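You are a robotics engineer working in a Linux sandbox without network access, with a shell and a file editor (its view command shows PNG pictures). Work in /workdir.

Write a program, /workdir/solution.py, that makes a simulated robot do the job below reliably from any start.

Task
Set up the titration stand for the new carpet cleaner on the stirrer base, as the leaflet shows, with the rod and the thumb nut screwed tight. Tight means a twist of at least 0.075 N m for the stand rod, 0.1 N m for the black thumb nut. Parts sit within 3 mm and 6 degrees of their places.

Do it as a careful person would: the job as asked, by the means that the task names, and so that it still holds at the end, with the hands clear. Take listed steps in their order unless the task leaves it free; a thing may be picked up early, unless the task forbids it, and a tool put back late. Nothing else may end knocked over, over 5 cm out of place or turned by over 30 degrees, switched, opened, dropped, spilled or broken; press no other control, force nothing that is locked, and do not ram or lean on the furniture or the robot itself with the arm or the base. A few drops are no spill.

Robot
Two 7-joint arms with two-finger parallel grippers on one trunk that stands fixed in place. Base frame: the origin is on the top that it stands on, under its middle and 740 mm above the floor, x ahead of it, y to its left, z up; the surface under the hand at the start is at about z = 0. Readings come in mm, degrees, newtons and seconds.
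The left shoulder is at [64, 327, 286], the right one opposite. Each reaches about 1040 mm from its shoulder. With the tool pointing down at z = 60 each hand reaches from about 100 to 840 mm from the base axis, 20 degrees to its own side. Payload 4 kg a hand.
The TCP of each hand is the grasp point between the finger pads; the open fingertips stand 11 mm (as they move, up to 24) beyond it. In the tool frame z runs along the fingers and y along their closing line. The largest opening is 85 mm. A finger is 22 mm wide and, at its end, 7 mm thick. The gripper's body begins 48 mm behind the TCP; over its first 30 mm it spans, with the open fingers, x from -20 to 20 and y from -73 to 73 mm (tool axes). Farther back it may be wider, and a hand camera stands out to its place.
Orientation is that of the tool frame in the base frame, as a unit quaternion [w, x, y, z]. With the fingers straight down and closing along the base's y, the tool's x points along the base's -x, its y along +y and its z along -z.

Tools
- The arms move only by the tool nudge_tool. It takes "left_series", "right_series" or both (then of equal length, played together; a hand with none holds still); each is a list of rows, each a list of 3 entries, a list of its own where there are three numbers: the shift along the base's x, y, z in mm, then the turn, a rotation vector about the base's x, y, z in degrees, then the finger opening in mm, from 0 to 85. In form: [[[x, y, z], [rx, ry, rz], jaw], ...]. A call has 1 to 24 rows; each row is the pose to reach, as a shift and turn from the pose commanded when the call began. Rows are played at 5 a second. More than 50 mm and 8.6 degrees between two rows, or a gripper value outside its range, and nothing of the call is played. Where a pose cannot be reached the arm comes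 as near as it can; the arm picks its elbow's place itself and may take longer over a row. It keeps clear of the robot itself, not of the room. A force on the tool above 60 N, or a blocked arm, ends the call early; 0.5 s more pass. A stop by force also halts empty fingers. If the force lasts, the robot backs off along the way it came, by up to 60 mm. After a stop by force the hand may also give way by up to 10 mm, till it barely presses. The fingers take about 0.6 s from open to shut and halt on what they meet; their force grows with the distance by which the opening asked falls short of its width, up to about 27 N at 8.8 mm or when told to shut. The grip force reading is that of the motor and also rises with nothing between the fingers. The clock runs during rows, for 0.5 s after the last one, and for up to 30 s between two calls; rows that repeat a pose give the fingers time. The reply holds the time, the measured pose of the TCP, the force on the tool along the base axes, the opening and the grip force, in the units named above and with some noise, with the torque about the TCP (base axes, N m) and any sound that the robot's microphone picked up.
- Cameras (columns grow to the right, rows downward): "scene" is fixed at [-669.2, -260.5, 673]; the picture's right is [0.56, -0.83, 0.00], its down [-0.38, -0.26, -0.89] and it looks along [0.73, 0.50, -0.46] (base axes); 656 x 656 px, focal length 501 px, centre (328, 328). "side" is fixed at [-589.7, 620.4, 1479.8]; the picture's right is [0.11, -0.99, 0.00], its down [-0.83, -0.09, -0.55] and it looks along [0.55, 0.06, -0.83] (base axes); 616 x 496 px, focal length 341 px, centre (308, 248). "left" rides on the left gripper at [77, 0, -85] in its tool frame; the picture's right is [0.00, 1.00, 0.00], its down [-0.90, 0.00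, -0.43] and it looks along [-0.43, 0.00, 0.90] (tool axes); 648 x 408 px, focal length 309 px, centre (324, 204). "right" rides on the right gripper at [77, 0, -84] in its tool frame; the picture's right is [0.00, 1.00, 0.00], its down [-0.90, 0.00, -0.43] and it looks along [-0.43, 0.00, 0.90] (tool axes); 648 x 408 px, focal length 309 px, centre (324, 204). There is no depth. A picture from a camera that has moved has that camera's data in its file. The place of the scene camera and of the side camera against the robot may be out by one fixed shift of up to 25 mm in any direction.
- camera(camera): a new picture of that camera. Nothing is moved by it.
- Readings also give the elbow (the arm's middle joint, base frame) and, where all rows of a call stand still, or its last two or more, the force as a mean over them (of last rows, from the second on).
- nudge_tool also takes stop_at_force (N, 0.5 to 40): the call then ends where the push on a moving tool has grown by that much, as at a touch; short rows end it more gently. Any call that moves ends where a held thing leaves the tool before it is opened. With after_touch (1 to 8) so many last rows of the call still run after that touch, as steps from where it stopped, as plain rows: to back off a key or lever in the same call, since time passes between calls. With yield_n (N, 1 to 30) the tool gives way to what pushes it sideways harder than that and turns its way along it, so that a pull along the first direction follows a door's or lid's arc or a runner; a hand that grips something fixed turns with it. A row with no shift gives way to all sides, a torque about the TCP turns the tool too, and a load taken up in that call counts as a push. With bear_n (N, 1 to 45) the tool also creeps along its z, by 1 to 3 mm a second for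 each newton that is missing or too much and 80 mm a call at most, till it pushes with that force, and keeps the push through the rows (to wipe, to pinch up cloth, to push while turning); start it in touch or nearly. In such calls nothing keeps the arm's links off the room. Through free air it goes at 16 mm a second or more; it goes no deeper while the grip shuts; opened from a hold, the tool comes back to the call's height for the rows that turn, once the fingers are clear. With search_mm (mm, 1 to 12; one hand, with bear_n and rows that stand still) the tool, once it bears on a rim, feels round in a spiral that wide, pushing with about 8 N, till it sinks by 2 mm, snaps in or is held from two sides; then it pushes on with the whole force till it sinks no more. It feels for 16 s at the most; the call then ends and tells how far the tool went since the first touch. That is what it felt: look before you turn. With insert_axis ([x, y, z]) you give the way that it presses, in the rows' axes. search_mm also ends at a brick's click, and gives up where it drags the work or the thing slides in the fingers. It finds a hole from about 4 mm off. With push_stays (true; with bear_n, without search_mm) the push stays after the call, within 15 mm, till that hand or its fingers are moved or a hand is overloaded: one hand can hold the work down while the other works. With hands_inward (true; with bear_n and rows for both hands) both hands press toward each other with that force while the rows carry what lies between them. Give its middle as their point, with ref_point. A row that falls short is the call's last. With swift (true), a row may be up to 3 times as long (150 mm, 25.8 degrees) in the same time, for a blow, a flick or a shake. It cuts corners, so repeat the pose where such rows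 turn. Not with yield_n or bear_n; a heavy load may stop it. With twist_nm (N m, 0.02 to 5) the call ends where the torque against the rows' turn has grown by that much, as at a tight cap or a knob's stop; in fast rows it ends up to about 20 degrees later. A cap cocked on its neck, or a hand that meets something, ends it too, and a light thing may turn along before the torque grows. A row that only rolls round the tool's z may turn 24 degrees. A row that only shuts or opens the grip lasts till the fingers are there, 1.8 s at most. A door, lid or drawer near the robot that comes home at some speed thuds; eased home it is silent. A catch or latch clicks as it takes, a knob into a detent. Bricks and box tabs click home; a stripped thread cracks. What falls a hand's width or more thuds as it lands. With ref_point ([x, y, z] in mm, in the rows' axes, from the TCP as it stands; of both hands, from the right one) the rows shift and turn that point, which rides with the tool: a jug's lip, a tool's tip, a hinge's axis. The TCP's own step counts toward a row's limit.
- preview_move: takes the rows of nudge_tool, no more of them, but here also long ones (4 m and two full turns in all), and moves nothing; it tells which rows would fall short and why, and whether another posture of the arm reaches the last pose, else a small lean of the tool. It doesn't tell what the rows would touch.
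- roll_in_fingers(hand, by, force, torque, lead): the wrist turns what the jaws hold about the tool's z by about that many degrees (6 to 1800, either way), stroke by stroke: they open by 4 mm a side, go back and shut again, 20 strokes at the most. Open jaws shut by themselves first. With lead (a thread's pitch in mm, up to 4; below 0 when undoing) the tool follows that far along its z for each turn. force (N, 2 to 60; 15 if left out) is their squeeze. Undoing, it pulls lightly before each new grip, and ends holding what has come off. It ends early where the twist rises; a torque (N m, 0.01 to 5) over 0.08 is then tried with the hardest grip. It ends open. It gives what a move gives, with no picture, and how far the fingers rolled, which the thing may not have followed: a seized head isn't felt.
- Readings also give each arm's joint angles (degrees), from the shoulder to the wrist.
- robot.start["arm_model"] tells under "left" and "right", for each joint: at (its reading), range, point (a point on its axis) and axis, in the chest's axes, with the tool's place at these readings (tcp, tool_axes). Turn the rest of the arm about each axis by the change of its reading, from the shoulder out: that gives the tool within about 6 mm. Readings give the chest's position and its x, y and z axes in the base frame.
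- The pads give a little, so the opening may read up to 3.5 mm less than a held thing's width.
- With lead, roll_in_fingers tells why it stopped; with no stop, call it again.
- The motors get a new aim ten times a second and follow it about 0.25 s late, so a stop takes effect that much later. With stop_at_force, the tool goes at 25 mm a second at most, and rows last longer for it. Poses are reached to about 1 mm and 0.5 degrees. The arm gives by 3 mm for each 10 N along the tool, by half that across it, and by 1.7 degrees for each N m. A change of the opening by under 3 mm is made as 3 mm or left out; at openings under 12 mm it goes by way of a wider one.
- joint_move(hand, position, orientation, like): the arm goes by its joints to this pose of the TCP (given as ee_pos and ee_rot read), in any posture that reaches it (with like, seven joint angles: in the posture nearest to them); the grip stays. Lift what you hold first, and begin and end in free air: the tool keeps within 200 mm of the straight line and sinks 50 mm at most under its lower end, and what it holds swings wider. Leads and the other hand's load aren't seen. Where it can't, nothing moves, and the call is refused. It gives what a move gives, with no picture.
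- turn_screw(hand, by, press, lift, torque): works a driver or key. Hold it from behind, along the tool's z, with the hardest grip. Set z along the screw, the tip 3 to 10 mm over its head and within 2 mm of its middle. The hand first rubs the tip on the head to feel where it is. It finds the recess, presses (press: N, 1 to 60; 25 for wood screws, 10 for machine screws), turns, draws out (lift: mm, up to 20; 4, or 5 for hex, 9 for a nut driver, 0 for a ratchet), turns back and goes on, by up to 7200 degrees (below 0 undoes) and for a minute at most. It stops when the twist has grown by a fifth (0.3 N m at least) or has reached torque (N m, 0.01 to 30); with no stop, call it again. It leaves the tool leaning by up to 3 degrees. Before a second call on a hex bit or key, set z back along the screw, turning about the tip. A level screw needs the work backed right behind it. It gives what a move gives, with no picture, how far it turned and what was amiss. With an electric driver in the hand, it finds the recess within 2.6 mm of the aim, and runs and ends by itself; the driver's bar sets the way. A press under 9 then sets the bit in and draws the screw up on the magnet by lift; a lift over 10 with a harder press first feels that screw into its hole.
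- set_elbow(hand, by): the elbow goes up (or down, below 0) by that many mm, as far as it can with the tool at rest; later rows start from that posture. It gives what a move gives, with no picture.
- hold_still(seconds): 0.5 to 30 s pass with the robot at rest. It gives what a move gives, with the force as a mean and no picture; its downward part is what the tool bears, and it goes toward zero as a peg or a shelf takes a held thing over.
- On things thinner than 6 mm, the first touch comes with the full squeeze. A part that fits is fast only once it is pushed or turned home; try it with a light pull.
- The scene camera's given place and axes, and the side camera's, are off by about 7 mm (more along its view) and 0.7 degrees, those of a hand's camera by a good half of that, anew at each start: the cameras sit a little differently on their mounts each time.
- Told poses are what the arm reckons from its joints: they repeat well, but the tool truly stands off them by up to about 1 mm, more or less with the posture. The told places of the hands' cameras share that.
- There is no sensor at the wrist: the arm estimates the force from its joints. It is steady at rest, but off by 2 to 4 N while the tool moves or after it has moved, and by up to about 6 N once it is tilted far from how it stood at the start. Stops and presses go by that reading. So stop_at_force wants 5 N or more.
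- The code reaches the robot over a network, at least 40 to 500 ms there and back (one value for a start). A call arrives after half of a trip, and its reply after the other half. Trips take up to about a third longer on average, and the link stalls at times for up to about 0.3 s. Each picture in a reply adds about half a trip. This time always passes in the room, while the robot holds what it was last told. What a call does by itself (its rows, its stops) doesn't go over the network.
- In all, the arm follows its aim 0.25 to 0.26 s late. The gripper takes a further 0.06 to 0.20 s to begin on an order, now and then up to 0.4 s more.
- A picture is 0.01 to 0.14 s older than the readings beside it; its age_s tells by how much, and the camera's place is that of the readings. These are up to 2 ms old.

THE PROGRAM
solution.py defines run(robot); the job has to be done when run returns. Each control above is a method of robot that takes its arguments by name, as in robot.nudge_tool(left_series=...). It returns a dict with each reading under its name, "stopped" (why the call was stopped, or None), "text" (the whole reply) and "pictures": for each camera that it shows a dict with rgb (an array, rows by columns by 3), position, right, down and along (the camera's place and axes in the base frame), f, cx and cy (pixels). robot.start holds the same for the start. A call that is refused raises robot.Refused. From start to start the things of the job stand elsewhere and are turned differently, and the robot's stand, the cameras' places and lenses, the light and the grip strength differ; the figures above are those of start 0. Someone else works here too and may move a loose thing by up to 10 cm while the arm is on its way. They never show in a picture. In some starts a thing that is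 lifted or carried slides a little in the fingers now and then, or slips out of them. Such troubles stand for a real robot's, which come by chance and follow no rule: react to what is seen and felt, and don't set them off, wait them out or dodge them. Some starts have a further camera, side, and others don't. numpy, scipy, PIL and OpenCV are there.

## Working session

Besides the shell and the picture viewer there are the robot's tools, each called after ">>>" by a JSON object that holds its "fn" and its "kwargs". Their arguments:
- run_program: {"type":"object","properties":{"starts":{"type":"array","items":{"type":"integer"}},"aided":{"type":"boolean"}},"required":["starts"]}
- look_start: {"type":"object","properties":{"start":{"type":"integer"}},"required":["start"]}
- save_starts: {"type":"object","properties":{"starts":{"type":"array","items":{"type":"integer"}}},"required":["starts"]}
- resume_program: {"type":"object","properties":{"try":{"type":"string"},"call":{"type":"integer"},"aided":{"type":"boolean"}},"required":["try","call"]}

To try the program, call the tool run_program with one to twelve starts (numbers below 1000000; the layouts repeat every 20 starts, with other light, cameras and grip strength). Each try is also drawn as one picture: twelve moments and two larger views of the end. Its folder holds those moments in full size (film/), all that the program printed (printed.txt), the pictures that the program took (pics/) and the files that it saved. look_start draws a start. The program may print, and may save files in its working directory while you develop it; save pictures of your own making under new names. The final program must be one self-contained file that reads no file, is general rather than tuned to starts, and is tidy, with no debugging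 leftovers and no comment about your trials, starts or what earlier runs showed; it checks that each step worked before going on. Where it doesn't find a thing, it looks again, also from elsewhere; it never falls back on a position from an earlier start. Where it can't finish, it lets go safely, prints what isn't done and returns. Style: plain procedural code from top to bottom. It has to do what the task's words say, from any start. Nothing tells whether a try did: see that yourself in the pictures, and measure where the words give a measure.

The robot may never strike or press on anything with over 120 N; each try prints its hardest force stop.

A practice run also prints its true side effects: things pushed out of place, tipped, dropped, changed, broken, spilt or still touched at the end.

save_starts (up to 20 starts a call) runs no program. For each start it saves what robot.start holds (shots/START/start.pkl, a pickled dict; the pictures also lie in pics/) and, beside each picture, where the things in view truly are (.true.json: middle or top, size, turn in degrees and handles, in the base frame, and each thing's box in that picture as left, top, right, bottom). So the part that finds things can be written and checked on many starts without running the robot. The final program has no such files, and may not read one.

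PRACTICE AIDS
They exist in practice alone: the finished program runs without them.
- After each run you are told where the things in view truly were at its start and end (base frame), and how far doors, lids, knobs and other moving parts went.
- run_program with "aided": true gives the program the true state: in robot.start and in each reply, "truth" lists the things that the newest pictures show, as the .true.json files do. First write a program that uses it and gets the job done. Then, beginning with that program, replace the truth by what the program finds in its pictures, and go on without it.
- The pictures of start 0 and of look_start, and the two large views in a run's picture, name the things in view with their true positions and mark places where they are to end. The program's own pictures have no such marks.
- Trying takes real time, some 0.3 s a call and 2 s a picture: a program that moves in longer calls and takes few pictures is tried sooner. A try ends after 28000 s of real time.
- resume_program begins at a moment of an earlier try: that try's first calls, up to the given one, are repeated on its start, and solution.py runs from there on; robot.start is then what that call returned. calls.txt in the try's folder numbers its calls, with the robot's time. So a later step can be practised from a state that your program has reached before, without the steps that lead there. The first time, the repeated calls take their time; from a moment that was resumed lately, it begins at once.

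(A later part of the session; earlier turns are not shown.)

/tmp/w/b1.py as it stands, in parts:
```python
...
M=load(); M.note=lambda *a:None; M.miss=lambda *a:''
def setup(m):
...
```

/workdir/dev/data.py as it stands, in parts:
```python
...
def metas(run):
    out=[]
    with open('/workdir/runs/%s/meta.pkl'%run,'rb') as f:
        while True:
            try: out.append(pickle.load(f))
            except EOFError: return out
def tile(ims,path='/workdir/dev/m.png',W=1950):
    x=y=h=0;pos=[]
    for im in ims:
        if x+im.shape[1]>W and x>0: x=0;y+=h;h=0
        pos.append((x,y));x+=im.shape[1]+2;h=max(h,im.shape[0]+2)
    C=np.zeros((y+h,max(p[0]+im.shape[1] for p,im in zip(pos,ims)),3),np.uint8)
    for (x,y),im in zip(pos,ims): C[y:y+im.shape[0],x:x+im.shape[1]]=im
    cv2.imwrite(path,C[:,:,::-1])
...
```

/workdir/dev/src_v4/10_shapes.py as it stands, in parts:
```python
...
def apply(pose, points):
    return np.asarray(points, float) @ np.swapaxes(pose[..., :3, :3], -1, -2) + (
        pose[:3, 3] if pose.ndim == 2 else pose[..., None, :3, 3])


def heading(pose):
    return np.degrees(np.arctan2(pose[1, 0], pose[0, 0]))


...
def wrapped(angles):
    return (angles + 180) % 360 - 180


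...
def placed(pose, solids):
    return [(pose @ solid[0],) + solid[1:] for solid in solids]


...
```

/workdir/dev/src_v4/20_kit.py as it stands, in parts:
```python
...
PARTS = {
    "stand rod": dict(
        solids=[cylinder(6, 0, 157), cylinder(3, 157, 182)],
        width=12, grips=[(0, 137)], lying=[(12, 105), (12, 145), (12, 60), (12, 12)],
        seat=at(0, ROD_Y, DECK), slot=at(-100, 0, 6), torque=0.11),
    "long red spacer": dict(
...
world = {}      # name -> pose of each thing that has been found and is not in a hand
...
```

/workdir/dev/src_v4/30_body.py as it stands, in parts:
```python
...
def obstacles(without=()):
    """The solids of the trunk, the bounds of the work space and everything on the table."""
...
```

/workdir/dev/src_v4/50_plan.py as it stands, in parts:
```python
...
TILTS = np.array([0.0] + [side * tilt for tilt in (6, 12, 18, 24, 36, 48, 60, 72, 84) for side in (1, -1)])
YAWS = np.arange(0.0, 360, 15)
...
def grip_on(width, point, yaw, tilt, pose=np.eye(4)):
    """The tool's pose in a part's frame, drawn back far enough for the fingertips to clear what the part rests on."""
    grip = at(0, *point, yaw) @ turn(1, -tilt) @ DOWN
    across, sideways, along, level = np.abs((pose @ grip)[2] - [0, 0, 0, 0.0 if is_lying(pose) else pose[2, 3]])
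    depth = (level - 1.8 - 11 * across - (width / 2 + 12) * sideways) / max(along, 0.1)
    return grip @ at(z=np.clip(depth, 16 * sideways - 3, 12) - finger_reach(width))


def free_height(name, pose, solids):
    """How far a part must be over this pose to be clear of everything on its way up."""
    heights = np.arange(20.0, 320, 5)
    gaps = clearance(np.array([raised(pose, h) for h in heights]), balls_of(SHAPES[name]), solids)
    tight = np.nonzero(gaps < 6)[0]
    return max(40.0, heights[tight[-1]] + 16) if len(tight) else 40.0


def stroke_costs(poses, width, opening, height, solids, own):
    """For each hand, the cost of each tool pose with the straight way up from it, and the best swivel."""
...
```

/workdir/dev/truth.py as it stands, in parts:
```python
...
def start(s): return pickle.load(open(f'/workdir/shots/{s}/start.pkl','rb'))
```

>>> {"fn": "run_program", "kwargs": {"starts": [26,28,35,49,50,52], "aided": true}}

```text
start 26: the program ran to its end; ended at 2365 s after 1012 calls; force stops 0; side effects: none; picture: runs/032_start26/film.png
truly, at the start (base frame, mm): titration beaker middle [348.0, 436.0, 41.0], turned 48.0 degrees; large stir bar middle [582.0, 453.0, 4.0], turned -70.0 degrees; long red spacer middle [484.0, 510.0, 41.0], turned -90.0 degrees; short black spacer middle [668.0, 640.0, 25.0], turned 72.0 degrees; electrode head middle [580.0, 329.0, 10.0], turned 58.0 degrees; plug-head pH electrode middle [184.0, -35.0, 77.0], turned -135.0 degrees; temperature probe middle [148.0, -71.0, 78.0], turned -135.0 degrees; short burette middle [258.0, 32.0, 140.0], turned -135.0 degrees; burette arm middle [484.0, 278.0, 6.0], turned -116.0 degrees; burette funnel middle [219.0, 0.0, 98.0], turned -135.0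 degrees; green cleaner vial middle [689.0, 347.0, 33.0], turned 78.0 degrees; yellow cleaner vial middle [710.0, 503.0, 33.0], turned -37.0 degrees; stand rod middle [290.0, 71.0, 98.0], turned -135.0 degrees; black thumb nut middle [493.0, 116.0, 10.0], turned 6.0 degrees; titration stirrer base middle [363.0, 210.0, 75.0], turned -135.0 degrees; leaflet middle [701.0, 113.0, 133.0], turned -135.0 degrees
truly, at the end (base frame, mm): titration beaker middle [355.0, 220.0, 86.0], turned -135.0 degrees; large stir bar middle [355.0, 220.0, 53.0], turned 45.0 degrees; long red spacer middle [417.0, 155.0, 86.0], turned 140.0 degrees; short black spacer middle [417.0, 155.0, 171.0], turned 11.0 degrees; electrode head middle [381.0, 193.0, 136.0], turned -137.0 degrees; plug-head pH electrode middle [361.0, 237.0, 129.0], turned 32.0 degrees; temperature probe middle [338.0, 216.0, 130.0], turned -91.0 degrees; short burette middle [371.0, 204.0, 192.0], turned -136.0 degrees; burette arm middle [393.0, 181.0, 201.0], turned -137.0 degrees; burette funnel middle [368.0, 207.0, 278.0], turned -107.0 degrees; green cleaner vial middle [365.0, 291.0, 78.0], turned -132.0 degrees; yellow cleaner vial middle [283.0, 209.0, 78.0], turned -134.0 degrees; stand rod middle [417.0, 156.0, 137.0], turned -154.0 degrees; black thumb nut middle [417.0, 156.0, 217.0], turned -73.0 degrees; tissue box middle [198.0, -389.0, 85.0], turned -123.0 degrees
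truly, parts that move: light switch rocker turns from -7 (shut) to 7 (open) degrees: 7 at the start, 7 to 7 on the way, 7 at the end
['stand rod', 'stir bar', 'burette', 'yellow vial', 'thumb nut']
stand rod: dropped
long red spacer: stopped in row 5 (left hand): the held thing left the tool; the commanded pose is now the measured one
stir bar: dropped
burette: dropped
thumb nut: dropped
yellow vial: dropped
The titration stand is set up.

start 28: the program ran to its end; ended at 2502 s after 993 calls; force stops 0; side effects: none; picture: runs/032_start28/film.png
truly, at the start (base frame, mm): titration beaker middle [343.0, 226.0, 41.0], turned -93.0 degrees; long red spacer middle [401.0, 353.0, 41.0], turned 13.0 degrees; short black spacer middle [195.0, 235.0, 25.0], turned -173.0 degrees; electrode head middle [494.0, 176.0, 10.0], turned -159.0 degrees; plug-head pH electrode middle [42.0, -177.0, 77.0], turned -135.0 degrees; temperature probe middle [7.0, -212.0, 78.0], turned -135.0 degrees; short burette middle [116.0, -109.0, 140.0], turned -135.0 degrees; burette arm middle [420.0, 471.0, 6.0], turned -111.0 degrees; burette funnel middle [78.0, -141.0, 98.0], turned -135.0 degrees; green cleaner vial middle [597.0, 200.0, 33.0], turned -1.0 degrees; yellow cleaner vial middle [673.0, 278.0, 33.0], turned 119.0 degrees; stand rod middle [148.0, -71.0, 98.0], turned -135.0 degrees; black thumb nut middle [374.0, 18.0, 10.0], turned 152.0 degrees; leaflet middle [545.0, -42.0, 133.0], turned -136.0 degrees; titration stirrer base middle [222.0, 68.0, 75.0], turned -135.0 degrees
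truly, at the end (base frame, mm): titration beaker middle [212.0, 79.0, 86.0], turned -134.0 degrees; large stir bar middle [213.0, 78.0, 53.0], turned -135.0 degrees; long red spacer middle [276.0, 14.0, 86.0], turned -142.0 degrees; short black spacer middle [276.0, 14.0, 171.0], turned 157.0 degrees; electrode head middle [240.0, 50.0, 136.0], turned -136.0 degrees; plug-head pH electrode middle [217.0, 94.0, 129.0], turned -145.0 degrees; temperature probe middle [196.0, 74.0, 130.0], turned -135.0 degrees; short burette middle [228.0, 63.0, 192.0], turned -136.0 degrees; burette arm middle [251.0, 39.0, 201.0], turned 45.0 degrees; burette funnel middle [225.0, 66.0, 278.0], turned -91.0 degrees; green cleaner vial middle [223.0, 150.0, 78.0], turned -134.0 degrees; yellow cleaner vial middle [141.0, 68.0, 78.0], turned -134.0 degrees; stand rod middle [276.0, 14.0, 137.0], turned 162.0 degrees; black thumb nut middle [276.0, 14.0, 217.0], turned 103.0 degrees; leaflet middle [545.0, -42.0, 133.0], turned -136.0 degrees
truly, parts that move: light switch rocker turns from -7 (shut) to 7 (open) degrees: 7 at the start, 7 to 7 on the way, 7 at the end
['long red spacer', 'stand rod', 'burette arm', 'yellow vial', 'green vial']
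stand rod: dropped
long red spacer: dropped
long red spacer: the left arm cannot move there: it found no way there; nothing moved
long red spacer: the long red spacer is not where it was
burette arm: stopped in row 6 (left hand): the held thing left the tool; the commanded pose is now the measured one
burette arm: dropped
yellow vial: dropped
green vial: dropped
The titration stand is set up.

start 35: the program ran to its end; ended at 2161 s after 937 calls; force stops 0; side effects: none; picture: runs/032_start35/film.png
truly, at the start (base frame, mm): titration beaker middle [387.0, 145.0, 41.0], turned -57.0 degrees; long red spacer middle [514.0, 316.0, 41.0], turned 73.0 degrees; short black spacer middle [653.0, 326.0, 25.0], turned 143.0 degrees; electrode head middle [393.0, 429.0, 10.0], turned -145.0 degrees; plug-head pH electrode middle [42.0, -177.0, 77.0], turned -135.0 degrees; temperature probe middle [7.0, -212.0, 78.0], turned -135.0 degrees; short burette middle [116.0, -109.0, 140.0], turned -135.0 degrees; burette arm middle [304.0, 258.0, 6.0], turned 139.0 degrees; burette funnel middle [78.0, -141.0, 98.0], turned -135.0 degrees; green cleaner vial middle [626.0, 421.0, 33.0], turned -123.0 degrees; yellow cleaner vial middle [476.0, 100.0, 33.0], turned 19.0 degrees; stand rod middle [149.0, -71.0, 98.0], turned -135.0 degrees; black thumb nut middle [368.0, 6.0, 10.0], turned 125.0 degrees; leaflet middle [548.0, -30.0, 133.0], turned -137.0 degrees; titration stirrer base middle [222.0, 68.0, 75.0], turned -135.0 degrees
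truly, at the end (base frame, mm): titration beaker middle [213.0, 78.0, 86.0], turned -136.0 degrees; large stir bar middle [212.0, 78.0, 53.0], turned -135.0 degrees; long red spacer middle [277.0, 14.0, 86.0], turned 53.0 degrees; short black spacer middle [275.0, 14.0, 171.0], turned 112.0 degrees; electrode head middle [240.0, 50.0, 136.0], turned -135.0 degrees; plug-head pH electrode middle [217.0, 93.0, 129.0], turned -169.0 degrees; temperature probe middle [195.0, 72.0, 130.0], turned -134.0 degrees; short burette middle [228.0, 61.0, 192.0], turned -136.0 degrees; burette arm middle [251.0, 39.0, 201.0], turned 45.0 degrees; burette funnel middle [226.0, 64.0, 278.0], turned -120.0 degrees; green cleaner vial middle [224.0, 149.0, 78.0], turned -134.0 degrees; yellow cleaner vial middle [140.0, 67.0, 78.0], turned -136.0 degrees; stand rod middle [276.0, 14.0, 137.0], turned -80.0 degrees; black thumb nut middle [276.0, 14.0, 217.0], turned 92.0 degrees; leaflet middle [548.0, -30.0, 133.0], turned -137.0 degrees
truly, parts that move: light switch rocker turns from -7 (shut) to 7 (open) degrees: 7 at the start, 7 to 7 on the way, 7 at the end
['pH electrode', 'burette', 'burette arm', 'stir bar', 'long red spacer']
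long red spacer: dropped
long red spacer: the long red spacer is not where it was
stir bar: dropped
electrode head: the electrode head is not where it was
pH electrode: dropped
burette: dropped
burette arm: dropped
The titration stand is set up.

start 49: the program ran to its end; ended at 1378 s after 560 calls; force stops 0; side effects: none; picture: runs/032_start49/film.png
truly, at the start (base frame, mm): titration beaker middle [430.0, 585.0, 41.0], turned -162.0 degrees; large stir bar middle [479.0, 27.0, 4.0], turned 169.0 degrees; long red spacer middle [669.0, 458.0, 41.0], turned -42.0 degrees; short black spacer middle [491.0, 351.0, 25.0], turned -52.0 degrees; electrode head middle [561.0, 280.0, 10.0], turned -130.0 degrees; plug-head pH electrode middle [184.0, -35.0, 77.0], turned -135.0 degrees; temperature probe middle [149.0, -71.0, 78.0], turned -135.0 degrees; short burette middle [258.0, 32.0, 140.0], turned -135.0 degrees; burette arm middle [305.0, 405.0, 6.0], turned 11.0 degrees; burette funnel middle [219.0, 0.0, 98.0], turned -135.0 degrees; green cleaner vial middle [501.0, 417.0, 33.0], turned -139.0 degrees; yellow cleaner vial middle [650.0, 306.0, 33.0], turned -56.0 degrees; stand rod middle [290.0, 71.0, 98.0], turned -135.0 degrees; black thumb nut middle [160.0, 140.0, 10.0], turned -119.0 degrees; titration stirrer base middle [363.0, 210.0, 75.0], turned -135.0 degrees; leaflet middle [753.0, 171.0, 133.0], turned -134.0 degrees
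truly, at the end (base frame, mm): titration beaker middle [354.0, 219.0, 86.0], turned -136.0 degrees; long red spacer middle [417.0, 156.0, 86.0], turned -88.0 degrees; short black spacer middle [418.0, 155.0, 171.0], turned -156.0 degrees; electrode head middle [381.0, 192.0, 136.0], turned -135.0 degrees; plug-head pH electrode middle [358.0, 234.0, 129.0], turned -90.0 degrees; temperature probe middle [337.0, 214.0, 130.0], turned -85.0 degrees; short burette middle [444.0, -138.0, 8.0], turned -136.0 degrees; burette arm middle [305.0, 405.0, 6.0], turned 11.0 degrees; burette funnel middle [219.0, 0.0, 98.0], turned -135.0 degrees; green cleaner vial middle [501.0, 417.0, 33.0], turned -139.0 degrees; yellow cleaner vial middle [650.0, 306.0, 33.0], turned -56.0 degrees; stand rod middle [417.0, 156.0, 137.0], turned -52.0 degrees; black thumb nut middle [160.0, 140.0, 10.0], turned -119.0 degrees; tissue box middle [198.0, -389.0, 85.0], turned -123.0 degrees
truly, parts that move: light switch rocker turns from -7 (shut) to 7 (open) degrees: 7 at the start, 7 to 7 on the way, 7 at the end
['pH electrode', 'green vial', 'burette', 'long red spacer', 'thumb nut']
long red spacer: dropped
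pH electrode: dropped
burette: dropped
burette: no grip on the burette was found
burette: no grip on the burette was found
burette: no grip on the burette was found
burette: no grip on the burette was found
burette: no grip on the burette was found
burette: no grip on the burette was found
burette: no grip on the burette was found
burette: no grip on the burette was found
burette: no grip on the burette was found
burette: no grip on the burette was found
burette: no grip on the burette was found
Stopped: the burette could not be set up.
Not done: burette, burette arm, thumb nut, funnel, yellow vial, green vial.

start 50: the program ran to its end; ended at 2466 s after 1156 calls; force stops 0; side effects: none; picture: runs/032_start50/film.png
truly, at the start (base frame, mm): titration beaker middle [380.0, 256.0, 41.0], turned 88.0 degrees; long red spacer middle [346.0, 346.0, 41.0], turned 26.0 degrees; short black spacer middle [112.0, 228.0, 25.0], turned 175.0 degrees; electrode head middle [388.0, 81.0, 10.0], turned -113.0 degrees; plug-head pH electrode middle [355.0, -395.0, 77.0], turned -90.0 degrees; temperature probe middle [355.0, -445.0, 78.0], turned -90.0 degrees; short burette middle [359.0, -295.0, 140.0], turned -90.0 degrees; burette arm middle [138.0, 146.0, 6.0], turned 156.0 degrees; burette funnel middle [355.0, -345.0, 98.0], turned -90.0 degrees; green cleaner vial middle [311.0, 236.0, 33.0], turned -60.0 degrees; yellow cleaner vial middle [168.0, 415.0, 33.0], turned -21.0 degrees; stand rod middle [355.0, -245.0, 98.0], turned -90.0 degrees; black thumb nut middle [508.0, -201.0, 10.0], turned -145.0 degrees; leaflet middle [615.0, 78.0, 133.0], turned -89.0 degrees; titration stirrer base middle [308.0, -95.0, 75.0], turned -90.0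 degrees; tissue box middle [615.0, -635.0, 85.0], turned -78.0 degrees
truly, at the end (base frame, mm): titration beaker middle [295.0, -96.0, 86.0], turned -89.0 degrees; large stir bar middle [295.0, -97.0, 53.0], turned -89.0 degrees; long red spacer middle [385.0, -94.0, 86.0], turned 37.0 degrees; short black spacer middle [386.0, -95.0, 171.0], turned -173.0 degrees; electrode head middle [334.0, -96.0, 136.0], turned -89.0 degrees; plug-head pH electrode middle [287.0, -82.0, 129.0], turned 114.0 degrees; temperature probe middle [287.0, -113.0, 130.0], turned 0.0 degrees; short burette middle [317.0, -96.0, 192.0], turned -90.0 degrees; burette arm middle [350.0, -95.0, 201.0], turned 91.0 degrees; burette funnel middle [313.0, -96.0, 278.0], turned -43.0 degrees; green cleaner vial middle [252.0, -36.0, 78.0], turned -91.0 degrees; yellow cleaner vial middle [251.0, -153.0, 78.0], turned -89.0 degrees; stand rod middle [385.0, -95.0, 137.0], turned -117.0 degrees; black thumb nut middle [385.0, -95.0, 217.0], turned 170.0 degrees
truly, parts that move: light switch rocker turns from -7 (shut) to 7 (open) degrees: 7 at the start, 7 to 7 on the way, 7 at the end
['burette', 'stir bar', 'long red spacer', 'pH electrode', 'green vial']
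long red spacer: dropped
long red spacer: the long red spacer is not where it was
stir bar: dropped
pH electrode: dropped
pH electrode: the pH electrode is not where it was
burette: dropped
burette: the right arm cannot move there: it found no way there; nothing moved
burette: the right arm cannot move there: it found no way there; nothing moved
burette: the right arm cannot move there: it found no way there; nothing moved
burette: the right arm cannot move there: it found no way there; nothing moved
burette: the burette is not where it was
burette: the burette has shifted
burette: the burette has shifted
green vial: dropped
The titration stand is set up.

start 52: the program ran to its end; ended at 1916 s after 873 calls; force stops 0; side effects: none; picture: runs/032_start52/film.png
truly, at the start (base frame, mm): titration beaker middle [583.0, 451.0, 41.0], turned 88.0 degrees; long red spacer middle [535.0, 260.0, 41.0], turned 88.0 degrees; short black spacer middle [503.0, 522.0, 25.0], turned -96.0 degrees; electrode head middle [443.0, 394.0, 10.0], turned 144.0 degrees; plug-head pH electrode middle [184.0, -35.0, 77.0], turned -135.0 degrees; temperature probe middle [148.0, -71.0, 78.0], turned -135.0 degrees; short burette middle [258.0, 32.0, 140.0], turned -135.0 degrees; burette arm middle [385.0, -12.0, 6.0], turned 64.0 degrees; burette funnel middle [219.0, 0.0, 98.0], turned -135.0 degrees; green cleaner vial middle [750.0, 396.0, 33.0], turned -120.0 degrees; yellow cleaner vial middle [772.0, 545.0, 33.0], turned -153.0 degrees; stand rod middle [290.0, 71.0, 98.0], turned -135.0 degrees; black thumb nut middle [187.0, 120.0, 10.0], turned 174.0 degrees; titration stirrer base middle [363.0, 210.0, 75.0], turned -135.0 degrees; leaflet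 middle [656.0, 114.0, 133.0], turned -139.0 degrees
truly, at the end (base frame, mm): titration beaker middle [353.0, 218.0, 86.0], turned -134.0 degrees; large stir bar middle [355.0, 218.0, 53.0], turned -133.0 degrees; long red spacer middle [417.0, 156.0, 86.0], turned 8.0 degrees; short black spacer middle [418.0, 155.0, 171.0], turned -156.0 degrees; electrode head middle [381.0, 191.0, 136.0], turned -135.0 degrees; plug-head pH electrode middle [358.0, 235.0, 129.0], turned 30.0 degrees; temperature probe middle [336.0, 214.0, 130.0], turned -75.0 degrees; short burette middle [370.0, 203.0, 192.0], turned -135.0 degrees; burette arm middle [392.0, 181.0, 201.0], turned 45.0 degrees; burette funnel middle [367.0, 206.0, 278.0], turned -90.0 degrees; green cleaner vial middle [364.0, 291.0, 78.0], turned -133.0 degrees; yellow cleaner vial middle [283.0, 209.0, 78.0], turned -136.0 degrees; stand rod middle [417.0, 155.0, 137.0], turned -50.0 degrees; black thumb nut middle [417.0, 155.0, 217.0], turned -168.0 degrees; tissue box middle [198.0, -389.0, 85.0], turned -123.0 degrees
truly, parts that move: light switch rocker turns from -7 (shut) to 7 (open) degrees: 7 at the start, 7 to 7 on the way, 7 at the end
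['green vial', 'thumb nut', 'long red spacer', 'burette arm', 'yellow vial']
long red spacer: dropped
burette arm: dropped
thumb nut: dropped
yellow vial: dropped
green vial: dropped
The titration stand is set up.
```

```bash
cd /workdir; cat > /tmp/w/hy.py <<'EOF'
from b1 import *
import sys,os
for d in sorted(sum([glob.glob('/workdir/runs/%s*'%p) for p in sys.argv[1:]],[])):
    run=os.path.basename(d); last=None; s=''
    for m in metas(run):
        if 'electrode head' in m['seated']:
            k=len(m['seated'])
            if k!=last:
                D=np.linalg.inv(m['world']['stand']@M.PARTS['electrode head']['seat'])@m['world']['electrode head']
                t=[t for t in m['truth'] if t['name']=='electrode head']
                s+=' %.1f/%.1f(%s)'%(M.heading(D),M.apply(D,[0,-47,0])[0],'%d'%(M.wrapped(t[0]['yaw']+45+22.5)%45-22.5) if t else '-'); last=k
    print(run,s)
EOF
cd /tmp/w; python3 hy.py 031 032; grep -A12 "plan electrode head" /workdir/runs/032_start26/log.txt | cut -c1-170;  grep -A14 "plan pH" /workdir/runs/032_start26/log.txt | cut -c1-170
```

```text
031_start37  0.0/-0.0(0) 0.0/0.1(0) 0.1/-0.4(0) 0.0/-0.1(0) 0.1/0.2(0) 0.0/0.2(0) -0.0/-0.4(0) -0.0/-0.4(0) -0.0/-0.7(0)
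031_start38  0.1/-0.2(0) 0.1/-0.5(0) 0.2/-0.4(0) 0.1/-0.0(0) 0.1/-0.4(0) 0.3/-0.1(0) 0.3/-0.2(0) 0.3/-0.2(0) -0.3/-1.1(0)
031_start40  0.4/0.9(0) 0.5/1.1(0) 0.6/1.1(0) 0.4/1.0(0) 0.3/0.9(0) 0.5/0.7(0) 0.2/0.4(0) 0.2/0.4(0) -0.0/-0.1(0)
031_start42  -0.1/-0.7(0) -0.1/-0.5(0) 0.3/0.3(0) 0.4/0.4(0) 0.4/0.6(0) 0.4/0.6(0) 0.5/0.6(0) 0.2/0.4(0) 0.3/-0.1(0)
031_start45  -0.1/-0.9(0) -0.2/-0.8(0) 1.4/2.4(1) 1.6/2.3(1) 1.4/2.2(1) 1.4/2.2(1) 1.3/2.3(1) 1.3/2.3(1) 1.3/1.4(1)
031_start46  -0.0/-0.3(0) -0.1/-0.6(0) -0.1/-0.1(-1) -0.5/-0.9(-1) -0.6/-1.3(-1) -0.6/-1.3(-1) -0.7/-1.3(-1) -0.6/-1.1(-1) -0.7/-1.7(-1)
031_start47  0.1/-0.1(0) 0.1/-0.2(0) -0.1/0.6(0) 0.2/0.6(0) 0.3/0.3(0) 0.2/0.3(0) 0.2/0.3(0) 0.1/0.3(0) 0.1/-0.6(0)
031_start51  0.2/0.0(0) 0.2/0.1(0) 0.4/0.4(0) 0.3/0.3(0) 0.2/0.0(0) 0.1/0.1(0) 0.2/-0.0(0) 0.2/-0.0(0) 0.0/-0.2(0)
031_start56  0.1/0.1(0) 0.3/0.3(0) -0.0/-0.2(-1) -0.4/-0.6(-1) -0.4/-0.5(-1) -0.4/-0.7(-1) -0.4/-1.1(-1) -0.4/-0.9(-1) -0.5/-1.5(-1)
031_start59  0.5/-0.1(0) 0.5/0.2(0) 0.3/0.5(1) 0.9/1.3(1) 1.2/1.7(1) 1.3/1.8(1) 1.3/1.7(1) 1.3/1.4(1) 1.1/1.2(1)
032_start26  -0.2/-0.2(0) -0.2/0.0(0) -0.2/0.0(-1) -0.5/-0.6(-1) -1.7/-2.0(-2) -1.9/-2.3(-2) -1.9/-2.2(-2) -1.9/-2.2(-2) -1.9/-2.6(-2)
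032_start28  -0.2/-0.0(0) -0.2/-0.2(-1) -0.5/-0.6(-1) -0.6/-0.3(-1) -0.6/-0.5(-1) -0.6/-0.7(-1) -0.7/-0.8(-1) -0.7/-0.9(-1) -1.0/-1.3(-1)
032_start35  -0.1/-0.5(0) 0.0/-0.7(0) -0.1/-0.6(0) 0.3/-0.1(0) 0.3/-0.1(0) 0.3/-0.1(0) 0.4/0.2(0) 0.4/0.2(0) 0.4/-0.3(0)
032_start49  0.0/-1.0(0) 0.0/-0.6(0) 0.0/-0.1(0) 0.2/-0.1(0)
032_start50  0.2/0.6(0) -0.0/0.6(1) -0.0/0.6(2) 1.4/1.7(1) 1.7/1.8(1) 1.7/1.8(1) 1.4/1.8(1) 1.3/1.8(1) 1.2/1.1(1)
032_start52  0.1/0.6(0) 0.2/0.8(0) 0.1/1.1(0) 0.1/0.9(0) 0.1/0.7(0) 0.1/0.7(0) 0.1/0.5(0) -0.0/0.4(0) -0.0/0.2(0)
 998.2 plan electrode head left tilt -12.0 cost 3.1 (26, 10) 76 [15.  0.]
1014.0     recognise electrode head 0.92 err [0.1 0.2 0. ] yaw -0 tilt 0
1016.9     recognise electrode head 0.96 err [-0.2  0.3  0. ] yaw -0 tilt 0
1023.2     hold electrode head 0.87 op 58.1 [-0.   0.8  0. ] err [ 0.1 -0.1 -0. ] yaw -0 tilt 0
1026.8     hold electrode head 0.88 op 58.1 [0.4 0.1 0.2] err [ 0.1  0.1 -0. ] yaw -0 tilt 0
1039.4     hold electrode head 0.93 op 58.1 [-1.  -2.2 -0.4] err [-0.1  0.2  0.1] yaw -0 tilt 0
1039.4     stand 0.92 [0.4 0.4] 0.12
1057.3     down 0.4 [0. 0.] lag [-0.6  0.2] [ 0.  -0.3] [-1.6, 1.6, 0.5] stopped in row 23 (left hand): the force on the tool changed
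1060.6 SEAT electrode head err [  -2.9   -1.2 -121. ] yaw 0 tilt 0
1061.8     recognise electrode head 0.79 err [-0.5  0.5  0. ] yaw -0 tilt 0
1061.8 plan temperature probe left tilt 0.0 cost 2.0 (0, 108) 32 [0. 0.]
1070.4     recognise temperature probe 0.88 err [ 0.4 -0.4  0. ] yaw 15 tilt 0
1073.0     recognise temperature probe 0.86 err [ 0.1 -0.7  0. ] yaw 15 tilt 0
1110.9 plan pH electrode left tilt 0.0 cost 2.2 (0, 112) 35.6 [0. 0.]
1118.8     recognise pH electrode 0.86 err [-0.3 -0.5  0. ] yaw 0 tilt 0
1121.4     recognise pH electrode 0.82 err [-0.2 -0.6  0. ] yaw 0 tilt 0
1128.2     hold pH electrode 0.67 op 17.1 [ 0.  0. -0.] err [-0.2  0.4  0. ] yaw 0 tilt 0
1131.7     hold pH electrode 0.62 op 17.1 [-0.  -0.2 -0.4] err [-0.4 -0.1 -0.4] yaw 0 tilt 0
1143.9     hold pH electrode 0.53 op 17.1 [-0.   0.5 -6. ] err [-1.9 -1.9 -1.2] yaw -3 tilt 0
1143.9     stand 0.84 [0.2 0.2] -0.07
1143.9     recognise electrode head 0.92 err [-0.1 -0.2  0. ] yaw -0 tilt 0
1160.0     down -1.3 [0. 0.] lag [-0.4 -0.3] [ 0.3 -0.3] [-1.4, 1.8, 3.8] None
1163.5 SEAT pH electrode err [  -2.1   -1.7 -101. ] yaw -3 tilt 0
1164.8     recognise pH electrode 0.71 err [0.3 0.5 0. ] yaw -3 tilt 0
1164.8 plan short black spacer left tilt 0.0 cost 4.2 (0, 36) 41.5 [0. 0.]
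1172.3     recognise short black spacer 0.90 err [ 0.2 -0.   0. ] yaw -72 tilt 0
1175.2     recognise short black spacer 0.84 err [ 0.1 -0.   0. ] yaw -72 tilt 0
1181.3     hold short black spacer 0.69 op 23.9 [0.  0.4 0. ] err [ 0.3 -0.4  0. ] yaw -72 tilt 0
```

```bash
cd /tmp/w; grep -A6 "DROP burette" /workdir/runs/032_start49/log.txt | cut -c1-170;  grep -A24 "DROP burette" /workdir/runs/032_start50/log.txt | cut -c1-170; grep -A16 "DROP long" /workdir/runs/032_start28/log.txt | cut -c1-170; cat > u1.py <<'EOF'
from b1 import *
m=metas('032_start49')[-1]; v=setup(m)
print(np.linalg.inv(M.world['stand'])@M.world['burette'])
name='burette'; start=M.world[name]; solids=M.obstacles(without=[name])
yaws=M.YAWS+np.round(np.degrees(np.arctan2(start[2,1],start[2,0])))
for w,z in M.PARTS[name]['lying']:
    grips=np.array([[M.grip_on(w,(0,z),y,t,start) for y in yaws] for t in M.TILTS])
    p=M.stroke_costs(start@grips,w,w+8,110,solids,M.placed(start,M.PARTS[name]['solids']))[0]
    print(z,{h:[(int(M.TILTS[i]),int(M.YAWS[j])) for i,j in zip(*np.nonzero(np.isfinite(p[h])))] for h in p})
print(M.free_height(name,start,solids))
ims=[lab(m['pic']['rgb'].copy(),'%.0f'%m['t']) for m in metas('032_start49')[-3:]]; tile(ims)
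EOF
python3 u1.py
```

```text
1247.4 DROP burette 100.0 [420.8 -21.3 258.4] None None
1247.4 TROUBLE burette dropped
1289.7     find burette lying 0.95 0.75 err [-51.6  58.9  17.3] yaw 0 tilt 90
1289.7     find burette lying 0.95 0.50 err [ 58.5 -60.3  18.2] yaw 1 tilt 90
1289.7     find burette lying 0.77 0.33 err [14.6 -5.6 19. ] yaw -179 tilt 90
1289.7     find burette lying 0.77 0.20 err [-110.9  110.5   16.2] yaw -179 tilt 90
1333.2     find burette lying 0.96 0.71 err [-50.9  59.3  17.8] yaw 1 tilt 90
1269.8 DROP burette 100.0 [352.9  78.2 257.9] None None
1269.8 TROUBLE burette dropped
1307.9     find burette lying 0.95 0.70 err [-70.1  32.4  17.1] yaw -180 tilt 90
1307.9     find burette lying 0.95 0.52 err [ 79.4 -31.5  18.6] yaw 177 tilt 90
1307.9     find burette lying 0.73 0.32 err [15.3 -5.2 17.6] yaw -4 tilt 90
1307.9     find burette lying 0.73 0.24 err [-138.2   72.6   17.1] yaw -5 tilt 90
1346.5     find burette lying 0.99 0.75 err [-70.   33.4  18.2] yaw 1 tilt 90
1346.5     find burette lying 0.99 0.47 err [ 81.  -26.9  20.4] yaw -171 tilt 90
1346.5 plan burette right tilt 72.0 cost 13.9 (0, 157) 30 [15.  0.]
1365.4     recognise burette 0.67 err [-70.8  32.3  18.2] yaw 3 tilt 90
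1367.6     recognise burette 0.67 err [-70.   33.1  18.2] yaw 1 tilt 90
1373.1     hold burette 0.54 op 11.2 [ 0. -1.  0.] err [-70.4  34.3  19.9] yaw -1 tilt 91
1376.0     hold burette 0.65 op 11.2 [-0.   0.  -0.6] err [-70.7  34.7  20. ] yaw -1 tilt 91
1378.9 TROUBLE burette the right arm cannot move there: it found no way there; nothing moved
1398.0     down -2.4 [0. 0.] lag [ 0.2 -0.3] [ 0.8 -0.2] [-2.0, 1.4, 3.0] None
1400.7 plan burette right tilt 60.0 cost 15.3 (0, 105) 20 [15.  0.]
1404.7     recognise burette 0.61 err [-71.4  32.5  18.2] yaw 2 tilt 90
1406.8     recognise burette 0.71 err [-71.3  32.5  18.2] yaw 2 tilt 90
1412.3     hold burette 0.59 op 11.5 [-0.   0.1 -0. ] err [-70.2  32.7  20.2] yaw 1 tilt 91
1415.2     hold burette 0.59 op 11.5 [-0.   0.1 -0.6] err [-70.6  32.9  19.6] yaw 1 tilt 91
1415.2 TROUBLE burette the right arm cannot move there: it found no way there; nothing moved
1432.8     down -0.7 [0. 0.] lag [-0.   0.1] [0.8 0.3] [-0.5, 0.0, 5.9] None
1436.0 plan burette right tilt 72.0 cost 17.7 (0, 157) 30 [15.  0.]
1440.0     recognise burette 0.67 err [-71.6  31.2  18.2] yaw 3 tilt 90
1442.1     recognise burette 0.69 err [-71.1  32.4  18.2] yaw 2 tilt 90
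 626.1 DROP long red spacer 140.0 [245.1 354.2 220.5] None None
 626.1 TROUBLE long red spacer dropped
 663.6     find long red spacer lying 0.98 0.97 err [  7.6 -39.6  17.6] yaw -90 tilt 90
 663.6     find long red spacer lying 0.98 0.97 err [-7.8 40.1 16.9] yaw -90 tilt 90
 700.2     find long red spacer lying 0.92 0.92 err [-8.  39.9 16.9] yaw -90 tilt 90
 700.2     find long red spacer lying 0.92 0.92 err [  7.6 -39.9  16.9] yaw 90 tilt 90
 700.2 plan long red spacer left tilt -60.0 cost 9.2 (0, 68) 41.5 [  0. -15.]
 710.1     recognise long red spacer 0.89 err [  7.6 -39.7  16.9] yaw 90 tilt 90
 713.4     recognise long red spacer 0.83 err [  7.4 -39.6  16.9] yaw 90 tilt 90
 720.4     hold long red spacer 0.57 op 22.3 [ 0.  -0.9  0. ] err [  7.6 -39.7  16.9] yaw 89 tilt 90
 724.5     hold long red spacer 0.71 op 22.3 [-0.5 -0.6 -1.1] err [  7.  -40.5  16. ] yaw 75 tilt 90
 724.5 TROUBLE long red spacer the left arm cannot move there: it found no way there; nothing moved
 745.0     down -0.4 [0. 0.] lag [0.2 0.1] [-0.5 -0.4] [2.0, -0.1, 1.3] stopped in row 21 (left hand): the force on the tool changed
 748.3 plan long red spacer left tilt 60.0 cost 9.4 (0, 68) 41.5 [-15.   0.]
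 763.0     recognise long red spacer 0.89 err [  8.  -40.1  16.9] yaw 90 tilt 90
 766.3     recognise long red spacer 0.85 err [  8.3 -39.9  16.9] yaw 90 tilt 90
 773.2     hold long red spacer 0.78 op 22.0 [ 0.   0.4 -0. ] err [  8.8 -39.   16.9] yaw 89 tilt 90
[[  0.4    0.92   0.02 183.5 ]
 [ -0.    -0.02   1.   214.27]
 [  0.92  -0.4   -0.    10.28]
 [  0.     0.     0.     1.  ]]
105 {'left': [], 'right': []}
130 {'left': [], 'right': []}
157 {'left': [], 'right': []}
40.0
```

View /workdir/dev/m.png

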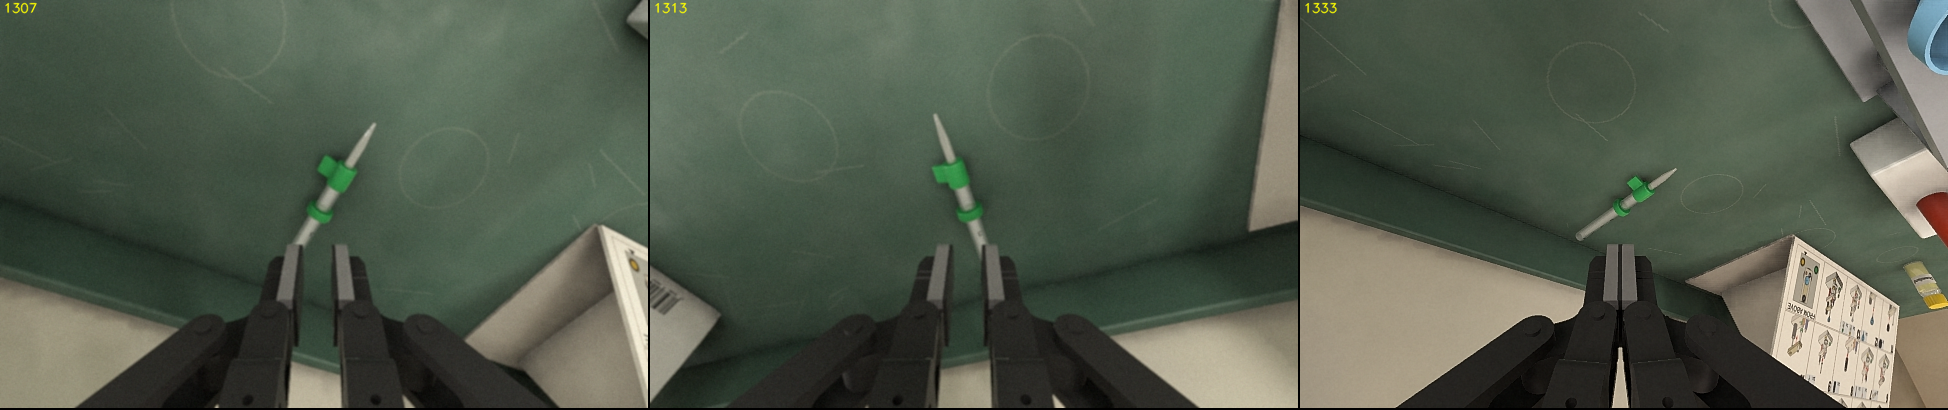

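```bash
cd /workdir; ls dev dev/src; wc -l dev/src/*; cat dev/build.sh
```

```text
dev:
aided_60.py
aided_70.py
aided_solution.py
build.sh
bundle.py
cal2.npy
cal2r.npy
data.py
drop.sh
exp_bar.py
exp_drop.py
exp_nudge.py
fake.py
fitbase.py
fitparts.py
geo.py
m.png
mini.py
off.py
pv.py
rect.py
src
src_v1
src_v2
src_v3
src_v4
truth.py
v1_solution.py

dev/src:
10_shapes.py
20_kit.py
30_body.py
40_move.py
50_plan.py
55_looks.py
60_sight.py
65_search.py
70_survey.py
80_job.py
82_screw.py
84_bar.py
86_run.py
90_dev.py
  136 dev/src/10_shapes.py
  114 dev/src/20_kit.py
  123 dev/src/30_body.py
  202 dev/src/40_move.py
  118 dev/src/50_plan.py
  116 dev/src/55_looks.py
  162 dev/src/60_sight.py
  109 dev/src/65_search.py
  204 dev/src/70_survey.py
  165 dev/src/80_job.py
   49 dev/src/82_screw.py
  117 dev/src/84_bar.py
  108 dev/src/86_run.py
   25 dev/src/90_dev.py
 1748 total
#!/bin/sh
# build.sh [final]
if [ "$1" = final ]; then
  cat /workdir/dev/src/[1-8]*.py | grep -v '# dev$' > /workdir/solution.py
else
  cat /workdir/dev/src/*.py > /workdir/solution.py
fi
python3 -m py_compile /workdir/solution.py; wc -l /workdir/solution.py
```

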